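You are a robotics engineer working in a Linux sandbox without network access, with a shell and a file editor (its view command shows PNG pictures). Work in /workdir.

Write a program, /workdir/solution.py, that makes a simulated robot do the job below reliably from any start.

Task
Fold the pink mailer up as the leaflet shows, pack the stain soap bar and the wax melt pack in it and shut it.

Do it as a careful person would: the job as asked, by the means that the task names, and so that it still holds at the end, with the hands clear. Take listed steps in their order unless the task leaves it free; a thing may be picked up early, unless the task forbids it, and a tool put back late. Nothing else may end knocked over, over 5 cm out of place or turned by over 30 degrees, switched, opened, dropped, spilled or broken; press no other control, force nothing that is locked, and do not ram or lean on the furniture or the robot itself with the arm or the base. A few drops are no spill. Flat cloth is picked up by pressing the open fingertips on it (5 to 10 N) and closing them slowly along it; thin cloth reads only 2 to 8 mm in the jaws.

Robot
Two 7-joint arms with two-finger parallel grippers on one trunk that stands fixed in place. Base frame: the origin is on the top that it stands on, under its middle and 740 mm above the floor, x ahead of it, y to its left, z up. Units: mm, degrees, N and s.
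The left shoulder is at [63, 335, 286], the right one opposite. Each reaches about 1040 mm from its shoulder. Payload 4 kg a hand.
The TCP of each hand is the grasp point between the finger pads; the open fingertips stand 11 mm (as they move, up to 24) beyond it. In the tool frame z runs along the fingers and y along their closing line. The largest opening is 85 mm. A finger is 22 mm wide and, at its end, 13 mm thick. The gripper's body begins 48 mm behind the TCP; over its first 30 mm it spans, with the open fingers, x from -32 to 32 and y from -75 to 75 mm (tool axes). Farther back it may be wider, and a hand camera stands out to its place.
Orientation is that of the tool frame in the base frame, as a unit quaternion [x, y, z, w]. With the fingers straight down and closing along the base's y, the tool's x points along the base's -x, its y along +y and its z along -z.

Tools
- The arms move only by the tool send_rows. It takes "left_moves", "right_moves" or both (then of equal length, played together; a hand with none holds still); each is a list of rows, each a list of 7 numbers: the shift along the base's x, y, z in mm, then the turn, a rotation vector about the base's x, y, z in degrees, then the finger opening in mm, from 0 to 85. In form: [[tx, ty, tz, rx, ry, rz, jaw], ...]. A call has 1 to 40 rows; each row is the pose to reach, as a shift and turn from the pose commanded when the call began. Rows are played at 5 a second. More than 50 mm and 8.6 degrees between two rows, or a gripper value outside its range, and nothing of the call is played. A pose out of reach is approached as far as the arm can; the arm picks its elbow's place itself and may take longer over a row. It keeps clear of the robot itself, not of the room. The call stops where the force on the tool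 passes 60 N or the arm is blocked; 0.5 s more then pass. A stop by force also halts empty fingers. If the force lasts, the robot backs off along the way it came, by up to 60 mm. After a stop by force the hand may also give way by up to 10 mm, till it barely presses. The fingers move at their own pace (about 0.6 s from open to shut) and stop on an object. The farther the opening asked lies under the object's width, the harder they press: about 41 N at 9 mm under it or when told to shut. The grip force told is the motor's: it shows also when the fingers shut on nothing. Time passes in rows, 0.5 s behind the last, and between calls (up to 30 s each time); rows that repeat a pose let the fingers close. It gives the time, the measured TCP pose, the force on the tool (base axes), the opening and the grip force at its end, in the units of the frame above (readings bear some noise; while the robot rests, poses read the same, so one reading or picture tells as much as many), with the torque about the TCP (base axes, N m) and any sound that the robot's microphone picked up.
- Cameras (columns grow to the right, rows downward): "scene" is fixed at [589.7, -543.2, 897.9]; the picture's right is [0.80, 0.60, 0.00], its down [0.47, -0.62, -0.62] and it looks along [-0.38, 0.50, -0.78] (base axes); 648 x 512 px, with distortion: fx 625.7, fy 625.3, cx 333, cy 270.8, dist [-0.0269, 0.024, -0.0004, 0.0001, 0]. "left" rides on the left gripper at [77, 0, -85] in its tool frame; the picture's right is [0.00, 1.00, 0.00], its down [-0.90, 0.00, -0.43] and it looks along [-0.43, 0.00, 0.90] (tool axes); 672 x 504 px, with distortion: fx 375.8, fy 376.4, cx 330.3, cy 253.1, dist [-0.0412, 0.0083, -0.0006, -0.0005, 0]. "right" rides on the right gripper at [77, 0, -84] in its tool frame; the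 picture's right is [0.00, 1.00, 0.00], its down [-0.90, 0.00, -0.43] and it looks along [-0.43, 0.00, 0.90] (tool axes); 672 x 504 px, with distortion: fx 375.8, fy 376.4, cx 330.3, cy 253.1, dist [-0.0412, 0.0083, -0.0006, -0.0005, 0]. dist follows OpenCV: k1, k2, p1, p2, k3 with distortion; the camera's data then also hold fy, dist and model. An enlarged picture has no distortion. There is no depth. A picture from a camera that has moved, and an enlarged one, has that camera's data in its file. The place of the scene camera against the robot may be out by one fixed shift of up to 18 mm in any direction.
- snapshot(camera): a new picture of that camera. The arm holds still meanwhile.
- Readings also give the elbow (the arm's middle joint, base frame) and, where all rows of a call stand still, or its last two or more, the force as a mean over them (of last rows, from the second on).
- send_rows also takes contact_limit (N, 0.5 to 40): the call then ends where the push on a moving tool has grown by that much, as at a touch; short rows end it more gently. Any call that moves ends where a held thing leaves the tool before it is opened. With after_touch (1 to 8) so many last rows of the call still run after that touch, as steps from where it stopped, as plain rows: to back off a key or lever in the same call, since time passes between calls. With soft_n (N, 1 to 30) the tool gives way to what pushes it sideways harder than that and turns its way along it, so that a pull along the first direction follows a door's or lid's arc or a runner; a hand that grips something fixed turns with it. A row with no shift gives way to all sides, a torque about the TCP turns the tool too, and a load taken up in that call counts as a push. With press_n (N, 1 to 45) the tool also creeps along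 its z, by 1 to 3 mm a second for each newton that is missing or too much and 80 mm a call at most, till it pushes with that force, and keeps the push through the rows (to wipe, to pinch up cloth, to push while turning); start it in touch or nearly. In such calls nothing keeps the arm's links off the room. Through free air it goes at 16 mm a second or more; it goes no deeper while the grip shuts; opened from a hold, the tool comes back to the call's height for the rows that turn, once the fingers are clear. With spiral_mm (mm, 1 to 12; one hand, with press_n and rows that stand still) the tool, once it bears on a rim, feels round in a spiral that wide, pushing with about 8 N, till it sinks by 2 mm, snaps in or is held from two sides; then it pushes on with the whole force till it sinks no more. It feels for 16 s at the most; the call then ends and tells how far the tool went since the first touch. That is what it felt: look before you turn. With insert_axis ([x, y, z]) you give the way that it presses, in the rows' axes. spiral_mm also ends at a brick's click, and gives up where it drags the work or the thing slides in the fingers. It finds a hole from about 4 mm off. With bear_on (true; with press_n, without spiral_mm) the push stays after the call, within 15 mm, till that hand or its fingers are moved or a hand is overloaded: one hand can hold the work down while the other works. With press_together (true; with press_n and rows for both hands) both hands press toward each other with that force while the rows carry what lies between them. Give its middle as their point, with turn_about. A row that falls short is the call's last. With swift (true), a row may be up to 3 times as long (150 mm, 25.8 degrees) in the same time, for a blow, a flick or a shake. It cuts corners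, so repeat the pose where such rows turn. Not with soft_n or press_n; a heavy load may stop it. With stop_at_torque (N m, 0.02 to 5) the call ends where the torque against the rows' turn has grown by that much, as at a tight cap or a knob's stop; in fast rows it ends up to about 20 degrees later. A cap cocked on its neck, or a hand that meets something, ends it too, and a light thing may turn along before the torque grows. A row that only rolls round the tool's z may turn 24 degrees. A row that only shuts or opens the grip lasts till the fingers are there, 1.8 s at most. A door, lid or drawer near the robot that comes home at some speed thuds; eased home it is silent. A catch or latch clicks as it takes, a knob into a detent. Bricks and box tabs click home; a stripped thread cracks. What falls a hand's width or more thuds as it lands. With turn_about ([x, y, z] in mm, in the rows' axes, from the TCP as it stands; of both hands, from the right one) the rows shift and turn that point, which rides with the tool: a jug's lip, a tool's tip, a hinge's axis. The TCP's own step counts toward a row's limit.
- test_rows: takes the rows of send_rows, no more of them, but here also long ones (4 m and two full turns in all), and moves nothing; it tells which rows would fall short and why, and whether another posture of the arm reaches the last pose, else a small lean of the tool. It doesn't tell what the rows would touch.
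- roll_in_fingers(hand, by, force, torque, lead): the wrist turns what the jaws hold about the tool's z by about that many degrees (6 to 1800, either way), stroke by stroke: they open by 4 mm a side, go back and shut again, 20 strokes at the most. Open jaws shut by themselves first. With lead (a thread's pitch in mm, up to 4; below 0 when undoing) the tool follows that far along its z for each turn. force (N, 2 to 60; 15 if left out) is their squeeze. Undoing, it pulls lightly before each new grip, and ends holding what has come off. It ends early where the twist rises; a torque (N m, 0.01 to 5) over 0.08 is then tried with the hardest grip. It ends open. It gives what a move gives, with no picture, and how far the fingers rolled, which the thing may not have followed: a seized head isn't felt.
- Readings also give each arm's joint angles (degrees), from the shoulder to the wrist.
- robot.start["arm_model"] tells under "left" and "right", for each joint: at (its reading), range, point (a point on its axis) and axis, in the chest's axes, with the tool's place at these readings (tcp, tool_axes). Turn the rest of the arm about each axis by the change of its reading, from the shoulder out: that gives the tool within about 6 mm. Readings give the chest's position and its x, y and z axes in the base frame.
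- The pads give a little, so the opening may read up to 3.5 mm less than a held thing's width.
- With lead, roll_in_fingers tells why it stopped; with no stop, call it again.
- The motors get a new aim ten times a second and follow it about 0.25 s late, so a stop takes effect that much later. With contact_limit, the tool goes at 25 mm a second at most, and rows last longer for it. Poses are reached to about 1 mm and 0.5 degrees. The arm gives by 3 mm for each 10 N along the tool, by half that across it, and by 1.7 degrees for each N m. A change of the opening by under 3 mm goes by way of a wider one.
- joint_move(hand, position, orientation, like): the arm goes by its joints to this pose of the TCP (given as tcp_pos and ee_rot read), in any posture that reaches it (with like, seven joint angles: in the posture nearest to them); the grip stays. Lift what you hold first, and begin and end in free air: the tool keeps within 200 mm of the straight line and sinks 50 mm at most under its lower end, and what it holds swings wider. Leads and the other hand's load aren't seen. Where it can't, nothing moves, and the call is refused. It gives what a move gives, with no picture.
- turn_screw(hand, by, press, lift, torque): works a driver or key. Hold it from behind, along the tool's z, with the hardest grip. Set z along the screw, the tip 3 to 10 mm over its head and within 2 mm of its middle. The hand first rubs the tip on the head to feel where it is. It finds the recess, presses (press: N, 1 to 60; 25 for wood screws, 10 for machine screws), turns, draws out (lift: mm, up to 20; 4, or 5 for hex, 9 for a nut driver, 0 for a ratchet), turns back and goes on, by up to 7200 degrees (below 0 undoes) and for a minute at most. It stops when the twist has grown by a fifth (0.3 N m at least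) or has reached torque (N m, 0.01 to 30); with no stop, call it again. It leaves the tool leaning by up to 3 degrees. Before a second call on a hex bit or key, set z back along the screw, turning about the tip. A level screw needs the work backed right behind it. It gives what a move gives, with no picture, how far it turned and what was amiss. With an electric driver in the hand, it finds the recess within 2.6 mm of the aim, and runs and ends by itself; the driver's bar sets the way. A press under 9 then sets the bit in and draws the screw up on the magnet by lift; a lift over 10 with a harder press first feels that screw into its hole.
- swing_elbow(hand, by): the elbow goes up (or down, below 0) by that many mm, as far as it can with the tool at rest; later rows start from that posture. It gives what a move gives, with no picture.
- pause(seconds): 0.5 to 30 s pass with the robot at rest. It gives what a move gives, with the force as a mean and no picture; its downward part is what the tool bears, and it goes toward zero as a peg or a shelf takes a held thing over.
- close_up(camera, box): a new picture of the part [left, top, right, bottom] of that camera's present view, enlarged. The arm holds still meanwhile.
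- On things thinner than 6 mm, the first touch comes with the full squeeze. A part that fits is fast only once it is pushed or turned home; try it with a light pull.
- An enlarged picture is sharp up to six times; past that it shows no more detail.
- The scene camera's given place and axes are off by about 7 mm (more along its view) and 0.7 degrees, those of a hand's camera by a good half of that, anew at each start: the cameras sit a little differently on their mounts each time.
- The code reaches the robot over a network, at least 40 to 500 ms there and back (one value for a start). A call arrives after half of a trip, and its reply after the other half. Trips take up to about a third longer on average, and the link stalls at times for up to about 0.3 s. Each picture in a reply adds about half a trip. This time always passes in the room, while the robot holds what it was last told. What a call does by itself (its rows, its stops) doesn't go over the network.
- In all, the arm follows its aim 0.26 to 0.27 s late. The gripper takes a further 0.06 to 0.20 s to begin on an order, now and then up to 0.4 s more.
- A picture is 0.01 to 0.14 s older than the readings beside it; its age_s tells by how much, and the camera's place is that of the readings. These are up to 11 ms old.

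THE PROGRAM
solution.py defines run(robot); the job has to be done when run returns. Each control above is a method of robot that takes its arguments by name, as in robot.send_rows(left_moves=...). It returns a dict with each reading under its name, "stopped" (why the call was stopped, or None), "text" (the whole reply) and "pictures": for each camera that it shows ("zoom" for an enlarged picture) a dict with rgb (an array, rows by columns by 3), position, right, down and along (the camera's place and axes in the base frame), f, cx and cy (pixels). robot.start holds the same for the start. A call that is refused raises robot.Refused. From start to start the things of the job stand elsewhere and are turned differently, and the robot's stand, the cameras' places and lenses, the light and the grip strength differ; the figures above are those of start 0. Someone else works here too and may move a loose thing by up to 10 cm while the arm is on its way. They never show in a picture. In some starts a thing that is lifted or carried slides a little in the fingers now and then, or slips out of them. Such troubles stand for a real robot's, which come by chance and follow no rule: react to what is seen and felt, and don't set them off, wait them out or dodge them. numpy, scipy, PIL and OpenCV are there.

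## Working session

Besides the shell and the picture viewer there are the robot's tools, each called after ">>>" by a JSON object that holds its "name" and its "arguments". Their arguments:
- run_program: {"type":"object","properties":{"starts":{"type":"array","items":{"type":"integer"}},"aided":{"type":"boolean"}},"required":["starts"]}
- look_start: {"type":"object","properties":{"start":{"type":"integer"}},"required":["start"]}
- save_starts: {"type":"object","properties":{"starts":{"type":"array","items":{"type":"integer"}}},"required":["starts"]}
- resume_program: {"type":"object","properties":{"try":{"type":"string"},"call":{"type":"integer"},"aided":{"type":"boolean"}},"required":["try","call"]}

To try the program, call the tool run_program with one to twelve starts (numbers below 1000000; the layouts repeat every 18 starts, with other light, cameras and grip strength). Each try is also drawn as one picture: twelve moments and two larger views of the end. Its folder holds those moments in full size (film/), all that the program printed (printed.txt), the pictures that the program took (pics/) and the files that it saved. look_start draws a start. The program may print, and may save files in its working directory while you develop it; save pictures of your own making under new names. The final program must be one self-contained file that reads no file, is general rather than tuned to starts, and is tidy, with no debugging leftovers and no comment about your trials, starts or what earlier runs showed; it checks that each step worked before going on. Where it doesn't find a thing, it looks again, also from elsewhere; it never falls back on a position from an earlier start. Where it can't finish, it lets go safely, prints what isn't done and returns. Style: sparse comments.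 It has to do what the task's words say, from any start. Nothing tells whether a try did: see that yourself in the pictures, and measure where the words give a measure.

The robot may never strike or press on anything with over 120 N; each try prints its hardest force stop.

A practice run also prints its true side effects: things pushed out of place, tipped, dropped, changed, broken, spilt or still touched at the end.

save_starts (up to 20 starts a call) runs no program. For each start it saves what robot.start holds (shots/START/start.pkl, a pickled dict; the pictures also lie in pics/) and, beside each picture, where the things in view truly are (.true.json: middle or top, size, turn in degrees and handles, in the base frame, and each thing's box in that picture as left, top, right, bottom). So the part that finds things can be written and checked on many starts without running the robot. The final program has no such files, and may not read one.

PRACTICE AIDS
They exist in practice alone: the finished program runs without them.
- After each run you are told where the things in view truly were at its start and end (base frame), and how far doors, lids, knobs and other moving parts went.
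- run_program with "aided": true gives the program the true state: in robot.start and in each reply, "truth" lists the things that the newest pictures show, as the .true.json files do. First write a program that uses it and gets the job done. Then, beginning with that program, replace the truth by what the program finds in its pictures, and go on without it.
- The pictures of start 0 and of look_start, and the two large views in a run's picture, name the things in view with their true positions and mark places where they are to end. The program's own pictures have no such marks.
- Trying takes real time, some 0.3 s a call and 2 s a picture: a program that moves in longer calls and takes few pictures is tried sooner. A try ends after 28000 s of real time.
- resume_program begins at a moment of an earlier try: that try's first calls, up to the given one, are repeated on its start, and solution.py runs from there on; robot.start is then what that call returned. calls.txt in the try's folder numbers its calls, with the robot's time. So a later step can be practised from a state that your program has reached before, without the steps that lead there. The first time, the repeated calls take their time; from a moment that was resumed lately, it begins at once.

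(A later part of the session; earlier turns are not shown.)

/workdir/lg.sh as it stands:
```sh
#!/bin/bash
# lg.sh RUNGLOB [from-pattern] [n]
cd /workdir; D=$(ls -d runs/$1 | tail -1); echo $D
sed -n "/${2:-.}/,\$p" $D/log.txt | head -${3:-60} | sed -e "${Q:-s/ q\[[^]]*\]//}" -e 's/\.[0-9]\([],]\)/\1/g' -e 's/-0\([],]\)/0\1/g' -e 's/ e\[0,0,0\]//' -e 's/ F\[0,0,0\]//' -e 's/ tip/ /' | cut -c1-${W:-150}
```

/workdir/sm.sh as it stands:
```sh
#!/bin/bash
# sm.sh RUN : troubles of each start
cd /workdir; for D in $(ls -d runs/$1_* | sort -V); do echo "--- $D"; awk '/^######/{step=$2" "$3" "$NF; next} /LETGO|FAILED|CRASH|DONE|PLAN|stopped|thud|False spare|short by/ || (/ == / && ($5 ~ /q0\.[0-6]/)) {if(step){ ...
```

>>> {"name": "run_program", "arguments": {"starts": [6,7,1,0,3,12,5,9,10], "aided": true}}

```text
start 6: the program ran to its end; ended at 912 s after 408 calls; force stops 0; side effects: none; picture: runs/085_start6/film.png
truly, at the start (base frame, mm): pink mailer middle [258.0, -431.0, 2.0], turned -47.0 degrees; stain soap bar middle [497.0, -502.0, 10.0], turned 24.0 degrees; pink mailer inside top [261.0, -429.0, 3.0], turned -47.0 degrees; wax melt pack middle [120.0, -111.0, 10.0], turned 130.0 degrees; leaflet middle [583.0, -130.0, 133.0], turned -38.0 degrees; pink mailer right back ear middle [406.0, -459.0, 2.0], turned to 0.0 degrees (shut 90.0, open 0.0); pink mailer left lid wing middle [314.0, -228.0, 2.0], turned to 0.0 degrees (shut 90.0, open 0.0); pink mailer right outer wall middle [347.0, -526.0, 2.0], turned to -0.0 degrees (shut 90.0, open 0.0); pink mailer right wall top middle [371.0, -552.0, 2.0], turned to 0.0 degrees (shut 90.0, open 0.0); pink mailer right inner wall middle [395.0, -577.0, 2.0], turned to 0.0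 degrees (shut 90.0, open 0.0); pink mailer tuck flap middle [451.0, -250.0, 2.0], turned to -0.0 degrees (shut 90.0, open 0.0); pink mailer right lid wing middle [465.0, -388.0, 2.0], turned to 0.0 degrees (shut 90.0, open 0.0); pink mailer back wall middle [324.0, -369.0, 2.0], turned to -0.0 degrees (shut 90.0, open 0.0); pink mailer right front ear middle [276.0, -581.0, 2.0], turned to -0.0 degrees (shut 90.0, open 0.0); pink mailer lid middle [389.0, -308.0, 2.0], turned to -0.0 degrees (shut 90.0, open 0.0); pink mailer left back ear middle [240.0, -282.0, 2.0], turned to 0.0 degrees (shut 90.0, open 0.0)
truly, at the end (base frame, mm): pink mailer middle [484.0, -401.0, 2.0], turned 146.0 degrees; pink mailer inside top [482.0, -404.0, 3.0], turned 146.0 degrees; wax melt pack middle [92.0, 99.0, 10.0], turned -173.0 degrees; pink mailer lid middle [431.0, -480.0, 117.0], turned to -0.1 degrees (shut 90.0, open 0.0); pink mailer right front ear middle [419.0, -303.0, 36.0], turned to 57.9 degrees (shut 90.0, open 0.0); pink mailer left lid wing middle [522.0, -542.0, 117.0], turned to 0.0 degrees (shut 90.0, open 0.0); pink mailer right inner wall middle [341.0, -305.0, 52.0], turned to 11.6 degrees (shut 90.0, open 0.0); pink mailer tuck flap middle [416.0, -502.0, 198.0], turned to 0.1 degrees (shut 90.0, open 0.0); pink mailer left back ear middle [546.0, -496.0, 38.0], turned to 68.5 degrees (shut 90.0, open 0.0); pink mailer right lid wing middle [339.0, -419.0, 117.0], turned to 0.2 degrees (shut 90.0, open 0.0); pink mailer left front ear middle [602.0, -424.0, 37.0], turned to 52.8 degrees (shut 90.0, open 0.0); pink mailer right back ear middle [371.0, -380.0, 38.0], turned to 66.9 degrees (shut 90.0, open 0.0); pink mailer front wall middle [521.0,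 -345.0, 32.0], turned to 74.8 degrees (shut 90.0, open 0.0); pink mailer back wall middle [446.0, -458.0, 32.0], turned to 72.4 degrees (shut 90.0, open 0.0); pink mailer right wall top middle [350.0, -311.0, 19.0], turned to 47.8 degrees (shut 90.0, open 0.0); pink mailer right outer wall middle [377.0, -329.0, 9.0], turned to 13.7 degrees (shut 90.0, open 0.0)
truly, parts that move: pink mailer right back ear turns from 90 (shut) to 0 (open) degrees: 0 at the start, -13 to 133.4 on the way, 66.9 at the end; pink mailer left lid wing turns from 90 (shut) to 0 (open) degrees: 0 at the start, 0 to 0.2 on the way, 0 at the end; pink mailer right outer wall turns from 90 (shut) to 0 (open) degrees: -0 at the start, -0.2 to 89.6 on the way, 13.7 at the end; pink mailer right wall top turns from 90 (shut) to 0 (open) degrees: 0 at the start, -3.6 to 92.4 on the way, 47.8 at the end; pink mailer right inner wall turns from 90 (shut) to 0 (open) degrees: 0 at the start, -15.8 to 87.8 on the way, 11.6 at the end; pink mailer tuck flap turns from 90 (shut) to 0 (open) degrees: -0 at the start, -0 to 0.2 on the way, 0.1 at the end; pink mailer right lid wing turns from 90 (shut) to 0 (open) degrees: 0 at the start, 0 to 0.4 on the way, 0.2 at the end; pink mailer back wall turns from 90 (shut) to 0 (open) degrees: -0 at the start, -0 to 143.8 on the way, 72.4 at the end
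Not done from rolling the side walls on: the left hand missed what it was to hold down.

start 7: the program ran to its end; ended at 357 s after 142 calls; force stops 0; side effects: none; picture: runs/085_start7/film.png
truly, at the start (base frame, mm): pink mailer middle [45.0, 167.0, 2.0], turned -93.0 degrees; stain soap bar middle [143.0, -221.0, 10.0], turned -158.0 degrees; wax melt pack middle [239.0, 470.0, 10.0], turned -9.0 degrees; leaflet middle [435.0, 266.0, 133.0], turned -88.0 degrees; pink mailer tuck flap middle [310.0, 154.0, 2.0], turned to -0.0 degrees (shut 90.0, open 0.0); pink mailer right lid wing middle [220.0, 48.0, 2.0], turned to 0.0 degrees (shut 90.0, open 0.0); pink mailer lid middle [225.0, 158.0, 2.0], turned to -0.0 degrees (shut 90.0, open 0.0); pink mailer right back ear middle [128.0, 42.0, 2.0], turned to 0.0 degrees (shut 90.0, open 0.0); pink mailer left lid wing middle [231.0, 268.0, 2.0], turned to 0.0 degrees (shut 90.0, open 0.0); pink mailer back wall middle [136.0, 163.0, 2.0], turned to -0.0 degrees (shut 90.0, open 0.0); pen pot middle [530.0, 750.0, 49.0], turned -82.0 degrees; pink mailer left back ear middle [141.0, 284.0, 2.0], turned to 0.0 degrees (shut 90.0, open 0.0); pink mailer right outer wall middle [39.0, 37.0, 2.0], turned to -0.0 degrees (shut 90.0, open 0.0); pink mailer right wall top middle [37.0, 2.0, 2.0], turned to 0.0 degrees (shut 90.0, open 0.0); pink mailer right inner wall middle [35.0, -32.0, 2.0], turned to 0.0 degrees (shut 90.0, open 0.0)
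truly, at the end (base frame, mm): pink mailer middle [40.0, 114.0, 2.0], turned -133.0 degrees; stain soap bar middle [570.0, 13.0, 10.0], turned 20.0 degrees; pink mailer inside top [43.0, 111.0, 3.0], turned -133.0 degrees; wax melt pack middle [239.0, 470.0, 10.0], turned -9.0 degrees; pink mailer back wall middle [106.0, 52.0, 2.0], turned to 0.0 degrees (shut 90.0, open 0.0); pink mailer right outer wall middle [-49.0, 19.0, 2.0], turned to 0.0 degrees (shut 90.0, open 0.0); pink mailer front wall middle [-25.0, 176.0, 2.0], turned to 0.1 degrees (shut 90.0, open 0.0); pink mailer right back ear middle [22.0, -35.0, 2.0], turned to 0.2 degrees (shut 90.0, open 0.0); pink mailer left outer wall middle [129.0, 209.0, 2.0], turned to 0.2 degrees (shut 90.0, open 0.0); pink mailer left back ear middle [188.0, 141.0, 2.0], turned to 0.0 degrees (shut 90.0, open 0.0); pink mailer lid middle [171.0, -9.0, 2.0], turned to -0.0 degrees (shut 90.0, open 0.0); pink mailer right wall top middle [-73.0, -6.0, 2.0], turned to -0.0 degrees (shut 90.0, open 0.0); pink mailer right front ear middle [-108.0, 87.0, 2.0], turned to 0.0 degrees (shut 90.0, open 0.0); pink mailer right lid wing middle [96.0, -90.0, 2.0], turned to 0.2 degrees (shut 90.0, open 0.0); pink mailer left front ear middle [58.0, 263.0, 2.0], turned to 0.0 degrees (shut 90.0, open 0.0); pink mailer left wall top middle [153.0, 234.0, 2.0], turned to 0.0 degrees (shut 90.0, open 0.0)
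truly, parts that move: pink mailer tuck flap turns from 90 (shut) to 0 (open) degrees: -0 at the start, -0 to 0.1 on the way, 0.1 at the end; pink mailer right lid wing turns from 90 (shut) to 0 (open) degrees: 0 at the start, 0 to 0.2 on the way, 0.2 at the end; pink mailer lid turns from 90 (shut) to 0 (open) degrees: -0 at the start, -0.1 to -0 on the way, -0 at the end; pink mailer right back ear turns from 90 (shut) to 0 (open) degrees: 0 at the start, 0 to 0.2 on the way, 0.2 at the end; pink mailer left lid wing turns from 90 (shut) to 0 (open) degrees: 0 at the start, 0 to 0.2 on the way, 0.2 at the end; pink mailer back wall turns from 90 (shut) to 0 (open) degrees: -0 at the start, -0 to -0 on the way, 0 at the end; pink mailer left back ear turns from 90 (shut) to 0 (open) degrees: 0 at the start, 0 to 0 on the way, 0 at the end; pink mailer right outer wall turns from 90 (shut) to 0 (open) degrees: -0 at the start, -0 to 0.1 on the way, 0 at the end
solution.py:263: RuntimeWarning: invalid value encountered in divide
  angle = np.clip(np.degrees(missing / (HAND + 20) / norm(axis)), -5, 5)
CRASH

start 1: the program ran to its end; ended at 679 s after 348 calls; force stops 0; side effects: none; picture: runs/085_start1/film.png
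truly, at the start (base frame, mm): pink mailer middle [183.0, -58.0, 2.0], turned -138.0 degrees; stain soap bar middle [220.0, -491.0, 10.0], turned 170.0 degrees; pink mailer inside top [185.0, -61.0, 3.0], turned -138.0 degrees; wax melt pack middle [11.0, 214.0, 10.0], turned -128.0 degrees; leaflet middle [537.0, -120.0, 133.0], turned -95.0 degrees; pink mailer tuck flap middle [359.0, -256.0, 2.0], turned to -0.0 degrees (shut 90.0, open 0.0); pink mailer left back ear middle [333.0, -44.0, 2.0], turned to 0.0 degrees (shut 90.0, open 0.0); pink mailer left lid wing middle [385.0, -119.0, 2.0], turned to 0.0 degrees (shut 90.0, open 0.0); pink mailer left wall top middle [306.0, 52.0, 2.0], turned to 0.0 degrees (shut 90.0, open 0.0); pink mailer left outer wall middle [280.0, 29.0, 2.0], turned to -0.0 degrees (shut 90.0, open 0.0); pink mailer left inner wall middle [332.0, 75.0, 2.0], turned to 0.0 degrees (shut 90.0, open 0.0); pink mailer back wall middle [243.0, -126.0, 2.0], turned to -0.0 degrees (shut 90.0, open 0.0); pink mailer lid middle [302.0, -192.0, 2.0], turned to -0.0 degrees (shut 90.0, open 0.0); pink mailer right lid wing middle [220.0, -266.0, 2.0], turned to 0.0 degrees (shut 90.0, open 0.0); pink mailer left front ear middle [214.0, 89.0, 2.0], turned to -0.0 degrees (shut 90.0, open 0.0); pink mailer front wall middle [123.0, 10.0, 2.0], turned to 0.0 degrees (shut 90.0, open 0.0)
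truly, at the end (base frame, mm): pink mailer middle [405.0, 123.0, 8.0], turned 46.0 degrees; stain soap bar middle [220.0, -491.0, 10.0], turned 170.0 degrees; pink mailer inside top [402.0, 126.0, 9.0], turned 46.0 degrees; wax melt pack middle [54.0, 486.0, 10.0], turned 86.0 degrees; pink mailer tuck flap middle [289.0, 237.0, 180.0], turned to 0.0 degrees (shut 90.0, open 0.0); pink mailer right lid wing middle [396.0, 286.0, 106.0], turned to 0.1 degrees (shut 90.0, open 0.0); pink mailer lid middle [320.0, 206.0, 107.0], turned to -1.6 degrees (shut 90.0, open 0.0); pink mailer right inner wall middle [483.0, 213.0, 75.0], turned to 73.4 degrees (shut 90.0, open 0.0); pink mailer right wall top middle [502.0, 230.0, 55.0], turned to 28.4 degrees (shut 90.0, open 0.0); pink mailer left front ear middle [361.0, 13.0, 48.0], turned to 54.4 degrees (shut 90.0, open 0.0); pink mailer left lid wing middle [243.0, 127.0, 108.0], turned to -1.4 degrees (shut 90.0, open 0.0); pink mailer right front ear middle [506.0, 170.0, 47.0], turned to 70.6 degrees (shut 90.0, open 0.0); pink mailer right back ear middle [440.0, 235.0, 40.0], turned to 67.2 degrees (shut 90.0, open 0.0); leaflet middle [539.0, -120.0, 133.0], turned -94.0 degrees; pink mailer front wall middle [452.0, 78.0, 44.0], turned to 72.9 degrees (shut 90.0, open 0.0); pink mailer right outer wall middle [487.0, 211.0, 29.0], turned to 45.5 degrees (shut 90.0, open 0.0)
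truly, parts that move: pink mailer tuck flap turns from 90 (shut) to 0 (open) degrees: -0 at the start, -0 to -0 on the way, 0 at the end; pink mailer left back ear turns from 90 (shut) to 0 (open) degrees: 0 at the start, -10.6 to 130.7 on the way, 21.4 at the end; pink mailer left lid wing turns from 90 (shut) to 0 (open) degrees: 0 at the start, -1.4 to 0.5 on the way, -1.4 at the end; pink mailer left wall top turns from 90 (shut) to 0 (open) degrees: 0 at the start, -1.1 to 21.2 on the way, 7.9 at the end; pink mailer left outer wall turns from 90 (shut) to 0 (open) degrees: -0 at the start, -89.1 to 13.4 on the way, -1.8 at the end; pink mailer left inner wall turns from 90 (shut) to 0 (open) degrees: 0 at the start, 0 to 50.3 on the way, 23.3 at the end; pink mailer back wall turns from 90 (shut) to 0 (open) degrees: -0 at the start, -0 to 142.4 on the way, 66.1 at the end; pink mailer lid turns from 90 (shut) to 0 (open) degrees: -0 at the start, -1.6 to 6.5 on the way, -1.6 at the end
Not done from rolling the side walls on: the pink mailer was not recognised.

start 0: the program ran to its end; ended at 532 s after 299 calls; force stops 0; side effects: none; picture: runs/085_start0/film.png
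truly, at the start (base frame, mm): pink mailer middle [222.0, -108.0, 2.0], turned 119.0 degrees; stain soap bar middle [91.0, 199.0, 10.0], turned 8.0 degrees; pink mailer inside top [218.0, -110.0, 3.0], turned 119.0 degrees; wax melt pack middle [199.0, -401.0, 10.0], turned 131.0 degrees; pink mailer left front ear middle [358.0, -171.0, 2.0], turned to -0.0 degrees (shut 90.0, open 0.0); pink mailer front wall middle [301.0, -65.0, 2.0], turned to 0.0 degrees (shut 90.0, open 0.0); pink mailer left inner wall middle [318.0, -283.0, 2.0], turned to 0.0 degrees (shut 90.0, open 0.0); pink mailer right front ear middle [241.0, 41.0, 2.0], turned to -0.0 degrees (shut 90.0, open 0.0); pink mailer left outer wall middle [284.0, -222.0, 2.0], turned to -0.0 degrees (shut 90.0, open 0.0); pink mailer left wall top middle [301.0, -253.0, 2.0], turned to 0.0 degrees (shut 90.0, open 0.0)
truly, at the end (base frame, mm): pink mailer middle [295.0, 10.0, 2.0], turned 88.0 degrees; stain soap bar middle [104.0, -483.0, 10.0], turned -74.0 degrees; pink mailer inside top [291.0, 10.0, 4.0], turned 88.0 degrees; wax melt pack middle [199.0, -401.0, 10.0], turned 131.0 degrees; pink mailer left front ear middle [342.0, -103.0, 38.0], turned to 53.4 degrees (shut 90.0, open 0.0); pink mailer left back ear middle [242.0, -94.0, 39.0], turned to 67.0 degrees (shut 90.0, open 0.0); pink mailer left lid wing middle [185.0, -97.0, 113.0], turned to 0.3 degrees (shut 90.0, open 0.0); pink mailer lid middle [190.0, 13.0, 114.0], turned to 0.6 degrees (shut 90.0, open 0.0); pink mailer front wall middle [367.0, 6.0, 31.0], turned to 65.3 degrees (shut 90.0, open 0.0); pink mailer right inner wall middle [303.0, 205.0, 17.0], turned to 22.0 degrees (shut 90.0, open 0.0); pink mailer back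 wall middle [223.0, 12.0, 32.0], turned to 67.3 degrees (shut 90.0, open 0.0); pink mailer left outer wall middle [289.0, -120.0, 2.0], turned to 0.9 degrees (shut 90.0, open 0.0); pink mailer right lid wing middle [194.0, 123.0, 115.0], turned to 0.1 degrees (shut 90.0, open 0.0); pink mailer right wall top middle [302.0, 174.0, 2.0], turned to 7.6 degrees (shut 90.0, open 0.0); pink mailer tuck flap middle [157.0, 14.0, 193.0], turned to 0.0 degrees (shut 90.0, open 0.0); pink mailer right front ear middle [348.0, 112.0, 41.0], turned to 68.2 degrees (shut 90.0, open 0.0)
truly, parts that move: pink mailer left front ear turns from 90 (shut) to 0 (open) degrees: -0 at the start, -8.3 to 89.4 on the way, 53.4 at the end; pink mailer front wall turns from 90 (shut) to 0 (open) degrees: 0 at the start, -0.8 to 142.3 on the way, 65.3 at the end; pink mailer left inner wall turns from 90 (shut) to 0 (open) degrees: 0 at the start, 0 to 1.7 on the way, 1.1 at the end; pink mailer right front ear turns from 90 (shut) to 0 (open) degrees: -0 at the start, -8.3 to 133.8 on the way, 68.2 at the end; pink mailer left outer wall turns from 90 (shut) to 0 (open) degrees: -0 at the start, -0.3 to 14.8 on the way, 0.9 at the end; pink mailer left wall top turns from 90 (shut) to 0 (open) degrees: 0 at the start, -1.2 to 3.1 on the way, 1.1 at the end; pink mailer back wall turns from 90 (shut) to 0 (open) degrees: -0 at the start, -1.4 to 143 on the way, 67.3 at the end; pink mailer right outer wall turns from 90 (shut) to 0 (open) degrees: -0 at the start, -88.3 to 4.9 on the way, -2 at the end
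Not done from rolling the side walls on: the finger slid off the edge of the card.

start 3: the program ran to its end; ended at 477 s after 319 calls; force stops 1, the hardest at 60 N; side effects: none; picture: runs/085_start3/film.png
truly, at the start (base frame, mm): pink mailer middle [207.0, 242.0, 2.0], turned 71.0 degrees; stain soap bar middle [213.0, 535.0, 10.0], turned 166.0 degrees; pink mailer inside top [203.0, 243.0, 3.0], turned 71.0 degrees; wax melt pack middle [90.0, -93.0, 10.0], turned -126.0 degrees; pink mailer left front ear middle [253.0, 98.0, 2.0], turned to -0.0 degrees (shut 90.0, open 0.0); pink mailer front wall middle [293.0, 213.0, 2.0], turned to 0.0 degrees (shut 90.0, open 0.0); pink mailer left wall top middle [155.0, 85.0, 2.0], turned to 0.0 degrees (shut 90.0, open 0.0); pink mailer left outer wall middle [166.0, 118.0, 2.0], turned to -0.0 degrees (shut 90.0, open 0.0); pink mailer left inner wall middle [144.0, 53.0, 2.0], turned to 0.0 degrees (shut 90.0, open 0.0); pink mailer right front ear middle [330.0, 328.0, 2.0], turned to -0.0 degrees (shut 90.0, open 0.0); pink mailer left back ear middle [84.0, 155.0, 2.0], turned to 0.0 degrees (shut 90.0, open 0.0); pink mailer right inner wall middle [271.0, 430.0, 2.0], turned to 0.0 degrees (shut 90.0, open 0.0); pink mailer back wall middle [121.0, 270.0, 2.0], turned to -0.0 degrees (shut 90.0, open 0.0); pink mailer right back ear middle [161.0, 385.0, 2.0], turned to 0.0 degrees (shut 90.0, open 0.0); pink mailer right lid wing middle [72.0, 403.0, 2.0], turned to 0.0 degrees (shut 90.0, open 0.0); pink mailer right wall top middle [260.0, 398.0, 2.0], turned to 0.0 degrees (shut 90.0, open 0.0)
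truly, at the end (base frame, mm): pink mailer middle [289.0, 37.0, 23.0], turned 92.0 degrees; stain soap bar middle [213.0, 535.0, 10.0], turned 166.0 degrees; pink mailer inside top [285.0, 37.0, 25.0], turned 92.0 degrees; wax melt pack middle [90.0, -93.0, 10.0], turned -126.0 degrees; pink mailer right lid wing middle [178.0, 163.0, 111.0], turned to 0.1 degrees (shut 90.0, open 0.0); pink mailer right front ear middle [338.0, 153.0, 38.0], turned to 57.1 degrees (shut 90.0, open 0.0); pink mailer right inner wall middle [282.0, 234.0, 2.0], turned to 1.0 degrees (shut 90.0, open 0.0); pink mailer right wall top middle [283.0, 200.0, 2.0], turned to 1.1 degrees (shut 90.0, open 0.0); pink mailer right back ear middle [237.0, 144.0, 40.0], turned to 69.6 degrees (shut 90.0, open 0.0); pink mailer right outer wall middle [284.0, 165.0, 3.0], turned to 9.3 degrees (shut 90.0, open 0.0); pink mailer left front ear middle [366.0, -74.0, 74.0], turned to 0.6 degrees (shut 90.0, open 0.0); pink mailer left lid wing middle [186.0, -53.0, 155.0], turned to 0.5 degrees (shut 90.0, open 0.0); pink mailer left back ear middle [222.0, -79.0, 74.0], turned to -2.1 degrees (shut 90.0, open 0.0); pink mailer lid middle [182.0, 55.0, 132.0], turned to 0.6 degrees (shut 90.0, open 0.0); pink mailer left outer wall middle [294.0, -84.0, 23.0], turned to -51.0 degrees (shut 90.0, open 0.0); pink mailer front wall middle [362.0, 45.0, 51.0], turned to 62.5 degrees (shut 90.0, open 0.0)
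truly, parts that move: pink mailer left front ear turns from 90 (shut) to 0 (open) degrees: -0 at the start, -7.7 to 0.6 on the way, 0.6 at the end; pink mailer front wall turns from 90 (shut) to 0 (open) degrees: 0 at the start, -0.6 to 141.9 on the way, 62.5 at the end; pink mailer left wall top turns from 90 (shut) to 0 (open) degrees: 0 at the start, -1.2 to 33.1 on the way, 28.3 at the end; pink mailer left outer wall turns from 90 (shut) to 0 (open) degrees: -0 at the start, -89.2 to 1.4 on the way, -51 at the end; pink mailer left inner wall turns from 90 (shut) to 0 (open) degrees: 0 at the start, 0 to 38.1 on the way, 17.2 at the end; pink mailer right front ear turns from 90 (shut) to 0 (open) degrees: -0 at the start, -7.7 to 90.8 on the way, 57.1 at the end; pink mailer left back ear turns from 90 (shut) to 0 (open) degrees: 0 at the start, -12.8 to 0.6 on the way, -2.1 at the end; pink mailer right inner wall turns from 90 (shut) to 0 (open) degrees: 0 at the start, 0 to 1.4 on the way, 1 at the end
Not done from turning the ears in on: the pink mailer was not recognised.

start 12: the program ran to its end; ended at 359 s after 192 calls; force stops 0; side effects: gift box front is still touched; picture: runs/085_start12/film.png
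truly, at the start (base frame, mm): pink mailer middle [192.0, -179.0, 2.0], turned 73.0 degrees; stain soap bar middle [110.0, 158.0, 10.0], turned 162.0 degrees; pink mailer inside top [189.0, -178.0, 3.0], turned 73.0 degrees; wax melt pack middle [33.0, -548.0, 10.0], turned 13.0 degrees; pink mailer right front ear middle [312.0, -89.0, 2.0], turned to -0.0 degrees (shut 90.0, open 0.0); pink mailer right wall top middle [239.0, -21.0, 2.0], turned to 0.0 degrees (shut 90.0, open 0.0); pink mailer right inner wall middle [249.0, 12.0, 2.0], turned to 0.0 degrees (shut 90.0, open 0.0); pink mailer right outer wall middle [230.0, -55.0, 2.0], turned to -0.0 degrees (shut 90.0, open 0.0); pink mailer front wall middle [279.0, -205.0, 2.0], turned to 0.0 degrees (shut 90.0, open 0.0); pink mailer right back ear middle [142.0, -38.0, 2.0], turned to 0.0 degrees (shut 90.0, open 0.0); pink mailer back wall middle [106.0, -153.0, 2.0], turned to -0.0 degrees (shut 90.0, open 0.0); pink mailer left front ear middle [243.0, -321.0, 2.0], turned to -0.0 degrees (shut 90.0, open 0.0); pink mailer right lid wing middle [51.0, -22.0, 2.0], turned to 0.0 degrees (shut 90.0, open 0.0); pink mailer left outer wall middle [155.0, -304.0, 2.0], turned to -0.0 degrees (shut 90.0, open 0.0); pink mailer lid middle [20.0, -128.0, 2.0], turned to -0.0 degrees (shut 90.0, open 0.0); pink mailer left wall top middle [146.0, -337.0, 2.0], turned to 0.0 degrees (shut 90.0, open 0.0)
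truly, at the end (base frame, mm): pink mailer middle [299.0, 141.0, 33.0], turned 104.0 degrees; pink mailer inside top [295.0, 140.0, 32.0], turned 104.0 degrees; wax melt pack middle [33.0, -548.0, 10.0], turned 13.0 degrees; pink mailer front wall middle [361.0, 156.0, 92.0], turned to 33.7 degrees (shut 90.0, open 0.0); pink mailer right front ear middle [332.0, 273.0, 91.0], turned to -0.0 degrees (shut 90.0, open 0.0); pink mailer right outer wall middle [269.0, 267.0, 33.0], turned to 0.0 degrees (shut 90.0, open 0.0); pink mailer left front ear middle [390.0, 38.0, 91.0], turned to -0.0 degrees (shut 90.0, open 0.0); pink mailer back wall middle [220.0, 121.0, 2.0], turned to 31.7 degrees (shut 90.0, open 0.0); pink mailer left outer wall middle [330.0, 14.0, 33.0], turned to 0.0 degrees (shut 90.0, open 0.0); pink mailer right back ear middle [192.0, 239.0, 2.0], turned to 0.0 degrees (shut 90.0, open 0.0); pink mailer left wall top middle [338.0, -20.0, 33.0], turned to -0.0 degrees (shut 90.0, open 0.0); pink mailer left inner wall middle [347.0, -53.0, 33.0], turned to -0.0 degrees (shut 90.0, open 0.0); pink mailer left back ear middle [250.0, 4.0, 2.0], turned to 0.0 degrees (shut 90.0, open 0.0); pink mailer left lid wing middle [159.0, -7.0, 2.0], turned to 0.7 degrees (shut 90.0, open 0.0); pink mailer lid middle [133.0, 100.0, 2.0], turned to -0.8 degrees (shut 90.0, open 0.0); pink mailer right lid wing middle [107.0, 207.0, 2.0], turned to 0.1 degrees (shut 90.0, open 0.0)
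truly, parts that move: pink mailer right front ear turns from 90 (shut) to 0 (open) degrees: -0 at the start, -0 to -0 on the way, -0 at the end; pink mailer right wall top turns from 90 (shut) to 0 (open) degrees: 0 at the start, 0 to 0 on the way, 0 at the end; pink mailer right inner wall turns from 90 (shut) to 0 (open) degrees: 0 at the start, 0 to 0 on the way, 0 at the end; pink mailer right outer wall turns from 90 (shut) to 0 (open) degrees: -0 at the start, -0 to 0.6 on the way, 0 at the end; pink mailer front wall turns from 90 (shut) to 0 (open) degrees: 0 at the start, -1.4 to 115.6 on the way, 33.7 at the end; pink mailer right back ear turns from 90 (shut) to 0 (open) degrees: 0 at the start, 0 to 0.3 on the way, 0 at the end; pink mailer back wall turns from 90 (shut) to 0 (open) degrees: -0 at the start, -1.1 to 92 on the way, 31.7 at the end; pink mailer left front ear turns from 90 (shut) to 0 (open) degrees: -0 at the start, -0 to -0 on the way, -0 at the end
Not done from raising the front and the back wall on: the card sprang back.

start 5: the program ran to its end; ended at 727 s after 390 calls; force stops 3, the hardest at 69 N; side effects: none; picture: runs/085_start5/film.png
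truly, at the start (base frame, mm): pink mailer middle [212.0, 4.0, 2.0], turned 62.0 degrees; stain soap bar middle [188.0, 330.0, 10.0], turned 162.0 degrees; pink mailer inside top [208.0, 6.0, 3.0], turned 62.0 degrees; wax melt pack middle [214.0, -266.0, 10.0], turned 76.0 degrees; pink mailer right inner wall middle [305.0, 180.0, 2.0], turned to 0.0 degrees (shut 90.0, open 0.0); pink mailer right front ear middle [347.0, 70.0, 2.0], turned to -0.0 degrees (shut 90.0, open 0.0); pink mailer right wall top middle [289.0, 150.0, 2.0], turned to 0.0 degrees (shut 90.0, open 0.0); pink mailer front wall middle [291.0, -38.0, 2.0], turned to 0.0 degrees (shut 90.0, open 0.0); pink mailer left front ear middle [234.0, -145.0, 2.0], turned to -0.0 degrees (shut 90.0, open 0.0); pink mailer right outer wall middle [272.0, 119.0, 2.0], turned to -0.0 degrees (shut 90.0, open 0.0); pink mailer right back ear middle [190.0, 153.0, 2.0], turned to 0.0 degrees (shut 90.0, open 0.0); pink mailer left outer wall middle [151.0, -111.0, 2.0], turned to -0.0 degrees (shut 90.0, open 0.0); pink mailer left wall top middle [135.0, -141.0, 2.0], turned to 0.0 degrees (shut 90.0, open 0.0)
truly, at the end (base frame, mm): pink mailer middle [305.0, 55.0, 24.0], turned 91.0 degrees; stain soap bar middle [199.0, 400.0, 10.0], turned -154.0 degrees; pink mailer inside top [301.0, 55.0, 26.0], turned 91.0 degrees; wax melt pack middle [200.0, -401.0, 10.0], turned -26.0 degrees; pink mailer left front ear middle [373.0, -56.0, 80.0], turned to 0.8 degrees (shut 90.0, open 0.0); pink mailer right lid wing middle [199.0, 187.0, 108.0], turned to 0.2 degrees (shut 90.0, open 0.0); pink mailer left back ear middle [233.0, -58.0, 79.0], turned to -4.1 degrees (shut 90.0, open 0.0); pink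 mailer right front ear middle [351.0, 171.0, 33.0], turned to 52.7 degrees (shut 90.0, open 0.0); pink mailer left outer wall middle [306.0, -65.0, 26.0], turned to -55.2 degrees (shut 90.0, open 0.0); pink mailer right back ear middle [256.0, 164.0, 36.0], turned to 69.1 degrees (shut 90.0, open 0.0); pink mailer left lid wing middle [201.0, -28.0, 159.0], turned to 0.4 degrees (shut 90.0, open 0.0); pink mailer left wall top middle [306.0, -91.0, 3.0], turned to 13.3 degrees (shut 90.0, open 0.0); pink mailer left inner wall middle [306.0, -125.0, 2.0], turned to 29.3 degrees (shut 90.0, open 0.0); pink mailer right wall top middle [303.0, 217.0, 2.0], turned to 1.2 degrees (shut 90.0, open 0.0); pink mailer right outer wall middle [303.0, 182.0, 2.0], turned to 13.3 degrees (shut 90.0, open 0.0); pink mailer right inner wall middle [303.0, 251.0, 3.0], turned to 0.9 degrees (shut 90.0, open 0.0)
truly, parts that move: pink mailer right inner wall turns from 90 (shut) to 0 (open) degrees: 0 at the start, 0 to 1.8 on the way, 0.9 at the end; pink mailer right front ear turns from 90 (shut) to 0 (open) degrees: -0 at the start, -8.3 to 90 on the way, 52.7 at the end; pink mailer right wall top turns from 90 (shut) to 0 (open) degrees: 0 at the start, -0.9 to 3 on the way, 1.2 at the end; pink mailer front wall turns from 90 (shut) to 0 (open) degrees: 0 at the start, 0 to 142.2 on the way, 72.6 at the end; pink mailer left front ear turns from 90 (shut) to 0 (open) degrees: -0 at the start, -8.2 to 1 on the way, 0.8 at the end; pink mailer right outer wall turns from 90 (shut) to 0 (open) degrees: -0 at the start, -0 to 21.7 on the way, 13.3 at the end; pink mailer right back ear turns from 90 (shut) to 0 (open) degrees: 0 at the start, -13.3 to 134.5 on the way, 69.1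 at the end; pink mailer left outer wall turns from 90 (shut) to 0 (open) degrees: -0 at the start, -94.3 to 2 on the way, -55.2 at the end
Not done from turning the ears in on: the right hand was stopped (stopped in row 19 (right hand): the force on the tool passed its limit at 61 N (the readings are from after the stop); the commanded pose is now the measured one).

start 9: the program ran to its end; ended at 962 s after 547 calls; force stops 0; side effects: none; picture: runs/085_start9/film.png
truly, at the start (base frame, mm): pink mailer middle [229.0, 4.0, 2.0], turned 75.0 degrees; stain soap bar middle [178.0, 354.0, 10.0], turned -17.0 degrees; wax melt pack middle [69.0, -220.0, 10.0], turned -32.0 degrees; pink mailer left front ear middle [283.0, -136.0, 2.0], turned to -0.0 degrees (shut 90.0, open 0.0); pink mailer front wall middle [316.0, -20.0, 2.0], turned to 0.0 degrees (shut 90.0, open 0.0); pink mailer right inner wall middle [281.0, 196.0, 2.0], turned to 0.0 degrees (shut 90.0, open 0.0); pink mailer right wall top middle [272.0, 163.0, 2.0], turned to 0.0 degrees (shut 90.0, open 0.0); pink mailer right front ear middle [346.0, 97.0, 2.0], turned to -0.0 degrees (shut 90.0, open 0.0); pink mailer left outer wall middle [195.0, -122.0, 2.0], turned to -0.0 degrees (shut 90.0, open 0.0); pink mailer left wall top middle [186.0, -155.0, 2.0], turned to 0.0 degrees (shut 90.0, open 0.0); pink mailer left inner wall middle [177.0, -188.0, 2.0], turned to 0.0 degrees (shut 90.0, open 0.0); pink mailer right outer wall middle [263.0, 129.0, 2.0], turned to -0.0 degrees (shut 90.0, open 0.0)
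truly, at the end (base frame, mm): pink mailer left wall top middle [285.0, -87.0, 64.0], turned to 93.8 degrees (shut 90.0, open 0.0); pink mailer right wall top middle [280.0, 103.0, 64.0], turned to 94.0 degrees (shut 90.0, open 0.0); pink mailer right front ear middle [313.0, 104.0, 32.0], turned to 89.5 degrees (shut 90.0, open 0.0); pink mailer left outer wall middle [285.0, -90.0, 33.0], turned to 89.6 degrees (shut 90.0, open 0.0); pink mailer left front ear middle [318.0, -86.0, 32.0], turned to 89.5 degrees (shut 90.0, open 0.0); pink mailer right outer wall middle [280.0, 107.0, 33.0], turned to 89.6 degrees (shut 90.0, open 0.0); pink mailer left lid wing middle [284.0, -79.0, 39.0], turned to 89.0 degrees (shut 90.0, open 0.0); pink mailer right lid wing middle [280.0, 95.0, 39.0], turned to 89.0 degrees (shut 90.0, open 0.0); pink mailer left inner wall middle [285.0, -83.0, 33.0], turned to 85.6 degrees (shut 90.0, open 0.0); pink mailer right inner wall middle [280.0, 99.0, 33.0], turned to 85.3 degrees (shut 90.0, open 0.0); pink mailer lid middle [282.0, 8.0, 62.0], turned to 91.1 degrees (shut 90.0, open 0.0); pink mailer front wall middle [342.0, 10.0, 33.0], turned to 89.0 degrees (shut 90.0, open 0.0); pink mailer tuck flap middle [339.0, 9.0, 32.0], turned to 88.5 degrees (shut 90.0, open 0.0); pink mailer back wall middle [224.0, 7.0, 33.0], turned to 91.2 degrees (shut 90.0, open 0.0)
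truly, parts that move: pink mailer left front ear turns from 90 (shut) to 0 (open) degrees: -0 at the start, -8.1 to 172 on the way, 89.5 at the end; pink mailer front wall turns from 90 (shut) to 0 (open) degrees: 0 at the start, -0.8 to 142.1 on the way, 89 at the end; pink mailer right inner wall turns from 90 (shut) to 0 (open) degrees: 0 at the start, -3.6 to 109.3 on the way, 85.3 at the end; pink mailer right wall top turns from 90 (shut) to 0 (open) degrees: 0 at the start, -3.7 to 97.1 on the way, 94 at the end; pink mailer right front ear turns from 90 (shut) to 0 (open) degrees: -0 at the start, -8.1 to 128.4 on the way, 89.5 at the end; pink mailer left outer wall turns from 90 (shut) to 0 (open) degrees: -0 at the start, -0.2 to 90.4 on the way, 89.6 at the end; pink mailer left wall top turns from 90 (shut) to 0 (open) degrees: 0 at the start, -3.5 to 95.2 on the way, 93.8 at the end; pink mailer left inner wall turns from 90 (shut) to 0 (open) degrees: 0 at the start, 0 to 110.7 on the way, 85.6 at the end
DONE 547 961 cpu 172

start 10: the program ran to its end; ended at 461 s after 242 calls; force stops 0; side effects: none; picture: runs/085_start10/film.png
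truly, at the start (base frame, mm): pink mailer middle [214.0, 93.0, 2.0], turned 112.0 degrees; stain soap bar middle [166.0, 394.0, 10.0], turned -157.0 degrees; pink mailer inside top [210.0, 92.0, 3.0], turned 112.0 degrees; wax melt pack middle [89.0, -202.0, 10.0], turned -3.0 degrees; pink mailer left front ear middle [343.0, 15.0, 2.0], turned to -0.0 degrees (shut 90.0, open 0.0); pink mailer front wall middle [298.0, 128.0, 2.0], turned to 0.0 degrees (shut 90.0, open 0.0); pink mailer left outer wall middle [264.0, -27.0, 2.0], turned to -0.0 degrees (shut 90.0, open 0.0); pink mailer left wall top middle [277.0, -59.0, 2.0], turned to 0.0 degrees (shut 90.0, open 0.0); pink mailer left inner wall middle [290.0, -91.0, 2.0], turned to 0.0 degrees (shut 90.0, open 0.0); pink mailer left back ear middle [178.0, -53.0, 2.0], turned to 0.0 degrees (shut 90.0, open 0.0); pink mailer right front ear middle [250.0, 239.0, 2.0], turned to -0.0 degrees (shut 90.0, open 0.0); pink mailer back wall middle [130.0, 59.0, 2.0], turned to -0.0 degrees (shut 90.0, open 0.0); pink mailer right outer wall middle [165.0, 213.0, 2.0], turned to -0.0 degrees (shut 90.0, open 0.0); pink mailer right wall top middle [151.0, 246.0, 2.0], turned to 0.0 degrees (shut 90.0, open 0.0); pink mailer left lid wing middle [90.0, -77.0, 2.0], turned to 0.0 degrees (shut 90.0, open 0.0)
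truly, at the end (base frame, mm): pink mailer middle [306.0, 24.0, 26.0], turned 98.0 degrees; stain soap bar middle [166.0, 394.0, 10.0], turned -157.0 degrees; pink mailer inside top [302.0, 24.0, 28.0], turned 98.0 degrees; wax melt pack middle [89.0, -202.0, 10.0], turned -3.0 degrees; pink mailer right lid wing middle [185.0, 144.0, 107.0], turned to 0.1 degrees (shut 90.0, open 0.0); pink mailer right front ear middle [347.0, 146.0, 35.0], turned to 57.1 degrees (shut 90.0, open 0.0); pink mailer right back ear middle [244.0, 128.0, 36.0], turned to 67.6 degrees (shut 90.0, open 0.0); pink mailer right wall top middle [285.0, 184.0, 2.0], turned to -0.1 degrees (shut 90.0, open 0.0); pink mailer right inner wall middle [280.0, 218.0, 2.0], turned to 0.1 degrees (shut 90.0, open 0.0); pink mailer right outer wall middle [289.0, 150.0, 2.0], turned to 14.5 degrees (shut 90.0, open 0.0); pink mailer lid middle [199.0, 38.0, 134.0], turned to 0.7 degrees (shut 90.0, open 0.0); pink mailer left lid wing middle [213.0, -68.0, 163.0], turned to 0.4 degrees (shut 90.0, open 0.0); pink mailer left back ear middle [250.0, -95.0, 83.0], turned to -2.5 degrees (shut 90.0, open 0.0); pink mailer tuck flap middle [165.0, 54.0, 211.0], turned to 0.0 degrees (shut 90.0, open 0.0); pink mailer left front ear middle [399.0, -76.0, 79.0], turned to -9.1 degrees (shut 90.0, open 0.0); pink mailer front wall middle [381.0, 41.0, 51.0], turned to 56.5 degrees (shut 90.0, open 0.0)
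truly, parts that move: pink mailer left front ear turns from 90 (shut) to 0 (open) degrees: -0 at the start, -9.1 to 10.2 on the way, -9.1 at the end; pink mailer front wall turns from 90 (shut) to 0 (open) degrees: 0 at the start, -1.8 to 142.1 on the way, 56.5 at the end; pink mailer left outer wall turns from 90 (shut) to 0 (open) degrees: -0 at the start, -123.4 to 0.7 on the way, -60.4 at the end; pink mailer left wall top turns from 90 (shut) to 0 (open) degrees: 0 at the start, -1.2 to 25.8 on the way, 10.4 at the end; pink mailer left inner wall turns from 90 (shut) to 0 (open) degrees: 0 at the start, 0 to 70.2 on the way, 35.6 at the end; pink mailer left back ear turns from 90 (shut) to 0 (open) degrees: 0 at the start, -12.7 to 0.6 on the way, -2.5 at the end; pink mailer right front ear turns from 90 (shut) to 0 (open) degrees: -0 at the start, -8 to 91.3 on the way, 57.1 at the end; pink mailer back wall turns from 90 (shut) to 0 (open) degrees: -0 at the start, -0.3 to 143.6 on the way, 67.7 at the end
Not done from turning the ears in on: the pink mailer was not recognised.
```

```bash
cd /workdir; N=9 W=150 ./sm.sh 085 | grep -v PLAN; grep -A12 Traceback runs/085_start7/crash.txt | tail -3; tail -12 runs/085_start7/crash.txt | cut -c1-150
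```

```text
--- runs/085_start0
first_side left 231
LETGO 246 the finger slid off the edge of the card first_side, crease_side, lift_edge
first_side left 253
LETGO 267 the finger slid off the edge of the card first_side, crease_side, lift_edge
first_side left 274
LETGO 288 the finger slid off the edge of the card first_side, crease_side, lift_edge
FAILED the finger slid off the edge of the card
LETGO 295 the finger slid off the edge of the card fold, fold, fold, logged, first_side, crease_side, lift_edge
--- runs/085_start1
turn_ears left 229
  == #252 pink 296,203,80 q0.59 s0.5 err5,-0.5 0.1 tilt8 rfe=73/57 rbe=68/67
  == #255 pink 296,203,80 q0.60 s0.5 err5,-0.6 0.1 tilt8 rfe=68/57 rbe=67/67
  == #258 pink 296,203,80 q0.60 s0.5 err5.1,-0.5 0.1 tilt8 rfe=68/57 rbe=67/67
  == #261 pink 296,203,80 q0.60 s0.5 err5,-0.6 0.1 tilt8 rfe=68/57 rbe=67/67
first_side left 261
  == #313 pink 291,201,83 q0.49 s1.7 err-0.8,5.6 2.0 tilt20 rfe=93/89 rbe=95/89 ro=95/89 rt=110/59 ri=88/101
  == #316 pink 288,203,84 q0.59 s1.6 err0.7,9.2 3.4 tilt20 rfe=93/89 rbe=106/89 ro=89/89 rt=85/59 ri=116/101
--- runs/085_start3
turn_ears right 213
  == #224 pink 293,-7,93 q0.66 s0.6 err3.8,-0.1 0.4 tilt8 
  == #227 pink 293,-7,93 q0.66 s0.6 err3.8,-0.2 0.4 tilt8 
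  == #230 pink 293,-7,93 q0.66 s0.6 err3.8,-0.2 0.4 tilt8 
    stopped in row 19 (right hand): the force on the tool passed its limit at 60 N (the readings are from after the stop); the commanded pose is now t
LETGO 233 the right hand was stopped (stopped in row 19 (right hand): the force on the tool passed its limit a turn_ears, fold_ears, move, require
  == #240 pink 289,36,92 q0.57 s0.6 err0.9,0.2 -0.0 tilt12 lfe=-30/1 lbe=51/-2
  == #243 pink 289,50,92 q0.54 s0.7 err15.2,0.1 0.1 tilt12 lfe=33/1 lbe=27/-2
--- runs/085_start5
turn_ears right 223
  == #234 pink 293,-2,93 q0.69 s0.6 err7.5,-0.9 -0.3 tilt9 
    stopped in row 19 (right hand): the force on the tool passed its limit at 69 N (the readings are from after the stop); the commanded pose is now t
LETGO 240 the right hand was stopped (stopped in row 19 (right hand): the force on the tool passed its limit a turn_ears, fold_ears, move, require
  == #247 pink 292,50,95 q0.62 s0.6 err15.5,-0.2 -0.3 tilt13 lfe=37/1 lbe=22/-4
  == #250 pink 292,51,95 q0.61 s0.6 err15.9,-0.2 -0.3 tilt13 lfe=34/1 lbe=21/-4
  == #253 pink 292,51,95 q0.62 s0.6 err15.9,-0.2 -0.3 tilt13 lfe=34/1 lbe=21/-4
  == #256 pink 292,51,95 q0.62 s0.6 err15.9,-0.2 -0.3 tilt13 lfe=35/1 lbe=21/-4
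--- runs/085_start6
clear stain 63
    "stopped in row 7 (right hand): the force on the tool changed by as much as was asked; the commanded pose now lies on the rows line, as far along 
first_side left 275
    left hand out of reach, approached as far as the arm can: row 3 (row 3: the arm would meet the other arm; short by 22.0 mm and 0.0 degrees)
LETGO 341 the left hand was stopped (out of reach) first_side, free_side, move, require
    left hand out of reach, approached as far as the arm can: row 1 (row 1: the arm would meet the other arm; short by 14.0 mm and 0.0 degrees)
first_side left 348
LETGO 372 the left hand missed what it was to hold down first_side, lock_side, bear, require
--- runs/085_start7
raise_front  94
   route r False spare -28 -73 39 rows 41 top 257 cpu 0.7
    right hand out of reach, approached as far as the arm can: row 2 (row 2: the arm would meet the other arm; short by 32.0 mm and 3.0 degrees)
    right hand out of reach, approached as far as the arm can: row 1 (row 1: the arm would meet the other arm; short by 45.0 mm and 4.0 degrees)
LETGO 129 the right hand did not get to its place (out of reach) raise_front, drag, travel, make_way, travel, require
    right hand out of reach, approached as far as the arm can: row 3 (row 3: the arm would meet the other arm; short by 11.0 mm and 0.0 degrees)
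raise_front  136
CRASH ~~~~~~~~~^^^^^^^^^^^^^^^^^^^^^^^^^^^^^^^^^^^^^^^^^^^
--- runs/085_start9
pack stain 361
    stopped in row 7 (right hand): the held thing left the tool; the commanded pose is now the measured one
LETGO 376 the right hand did not get to its place (stopped in row 7 (right hand): the held thing left the tool pack, travel, travel, require
pack stain 388
  == #412 green 282,45,180 q0.46 s0.9 err-0.7,0.3 -0.2 tilt0 
LETGO 412 the stain soap bar is not in the mailer pack, require
  == #424 green 283,48,179 q0.69 s0.5 err-0.5,2.8 -1.0 tilt0 
shut  508
--- runs/085_start10
turn_ears left 173
  == #185 pink 293,-5,92 q0.68 s0.6 err5,0.4 -0.1 tilt9 rfe=70/58 rbe=60/68
  == #188 pink 293,-5,92 q0.67 s0.6 err4.8,0.5 -0.1 tilt9 rfe=74/58 rbe=61/68
turn_ears right 188
  == #213 pink 306,24,98 q0.54 s0.6 err0.5,0.6 -0.2 tilt15 lfe=61/-9 lbe=42/-2
  == #216 pink 306,24,98 q0.52 s0.6 err0.4,0.6 -0.2 tilt15 lfe=78/-9 lbe=42/-2
  == #219 pink 306,24,98 q0.52 s0.6 err0.3,0.7 -0.3 tilt15 lfe=80/-9 lbe=41/-2
  == #222 pink 306,24,98 q0.50 s0.6 err-0,0.7 -0.3 tilt15 lfe=81/-9 lbe=66/-2
--- runs/085_start12
raise_back  174
FAILED the card sprang back
LETGO 188 the card sprang back fold, fold
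  File "solution.py", line 1751, in fold
    step(*args)
    ~~~~^^^^^^^
                 ~~~~~^^^^^^^^^
  File "solution.py", line 743, in spare
    reach, clear = leeway(hand, path), self.clearance(hand, path, avoid)
                                       ~~~~~~~~~~~~~~^^^^^^^^^^^^^^^^^^^
  File "solution.py", line 707, in clearance
    return np.minimum(self.room.clearance(body), gap(body, avoid))
                                                 ~~~^^^^^^^^^^^^^
  File "solution.py", line 242, in gap
    distance = cKDTree(b[0][b[1] == radius]).query(points, distance_upper_bound=radius + 120)[0]
               ~~~~~~~~~~~~~~~~~~~~~~~~~~~~~~~~~~~^^^^^^^^^^^^^^^^^^^^^^^^^^^^^^^^^^^^^^^^^^^
  File "scipy/spatial/_ckdtree.pyx", line 794, in scipy.spatial._ckdtree.cKDTree.query
ValueError: 'x' must be finite, check for nan or inf values
```

```bash
cd /workdir && W=150 ./lg.sh 085_start10 "turn_ears" 34 | grep -v route
```

```text
runs/085_start10
###### turn_ears ['left'] 173
#174 t363 l [181,20,91] w0.0 
#175 t365 l [149,92,16] w0.0 
#176 t370 l [77,20,13] F[0,-1,0] w0.0 rbe=132 B=71
#177 t371 l [66,-8,14] w0.0 rbe=68 B=68
#178 t375 l [146,-112,14] w0.0 
#179 t380 l [121,-28,14] e[1,-3,1] F[4,-4,4] w0.0 rfe=87 li=46 lt=20 lo=-84 ro=13 rt=3 F=92
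#180 t382 l [122,-3,14] e[1,0,0] F[4,0,1] w0.0 li=51 lo=-89 rfe=91 ro=16
#181 t384 l [160,-41,89] w0.0 li=23 lt=7 lo=-38 rfe=58 ro=6 F=65
#182 t385 l [200,-38,119] w0.0 
  == #185 pink [293,-5,92] q0.68 s0.6 err[5,0] -0.1 tilt9 rfe=70/58 rbe=60/68
  == #188 pink [293,-5,92] q0.67 s0.6 err[4,0] -0.1 tilt9 rfe=74/58 rbe=61/68
###### turn_ears ['right'] 188
#189 t390 l [200,-38,119] w0.0 
   elbow l t392 [17, 18, 2, 121, -14, 49, -5] 
#191 t394 l [187,0,15] w0.0 
#192 t396 l [187,-1,3] e[0,0,10] F[3,3,28] w0.0 
#193 t397 l [187,-1,3] e[0,0,9] F[2,4,35] w0.0 ri=2
#194 t399 l [187,-1,3] e[-1,-3,0] F[0,0,38] w0.0 
#195 t400 r [-173,1,34] e[-1,2,-12] w0.0 
#196 t402 r [-185,-24,120] w0.0 
  == #199 pink [293,-4,92] q0.73 s0.7 err[6,1] -0.3 tilt9 
#200 t406 r [-178,2,102] w0.0 
   elbow r t409 [8, 21, 1, 126, -26, 47, -38] 
#202 t411 r [-174,22,90] w0.0 
#203 t413 r [-142,93,16] F[-1,0,0] w0.0 
#204 t418 r [-115,23,23] e[-18,-11,10] F[-45,-3,26] w0.0 rt=-2 lo=-122 li=63 lt=19 ro=26 lfe=6 F=62
#205 t419 r [-114,19,24] e[-19,-6,9] F[-43,2,23] w0.0 lo=-123 lfe=10 F=65
#206 t423 r [-182,-65,13] w0.0 rt=-0 ro=14 li=35 lt=9 lfe=-0 lo=-58
#207 t428 r [-118,6,21] e[-13,-1,7] F[-33,-3,20] w0.0 lo=-98 lt=26 ro=20 li=53
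#208 t430 r [-117,27,20] e[-19,2,5] F[-46,5,18] w0.0 lo=-117 ro=22 li=70 lt=23 lfe=-8 F=55
#209 t432 r [-179,4,90] w0.0 ro=14 lo=-61 li=36 lt=10
#210 t433 r [-218,13,120] w0.0 
  == #213 pink [306,24,98] q0.54 s0.6 err[0,0] -0.2 tilt15 lfe=61/-9 lbe=42/-2
```

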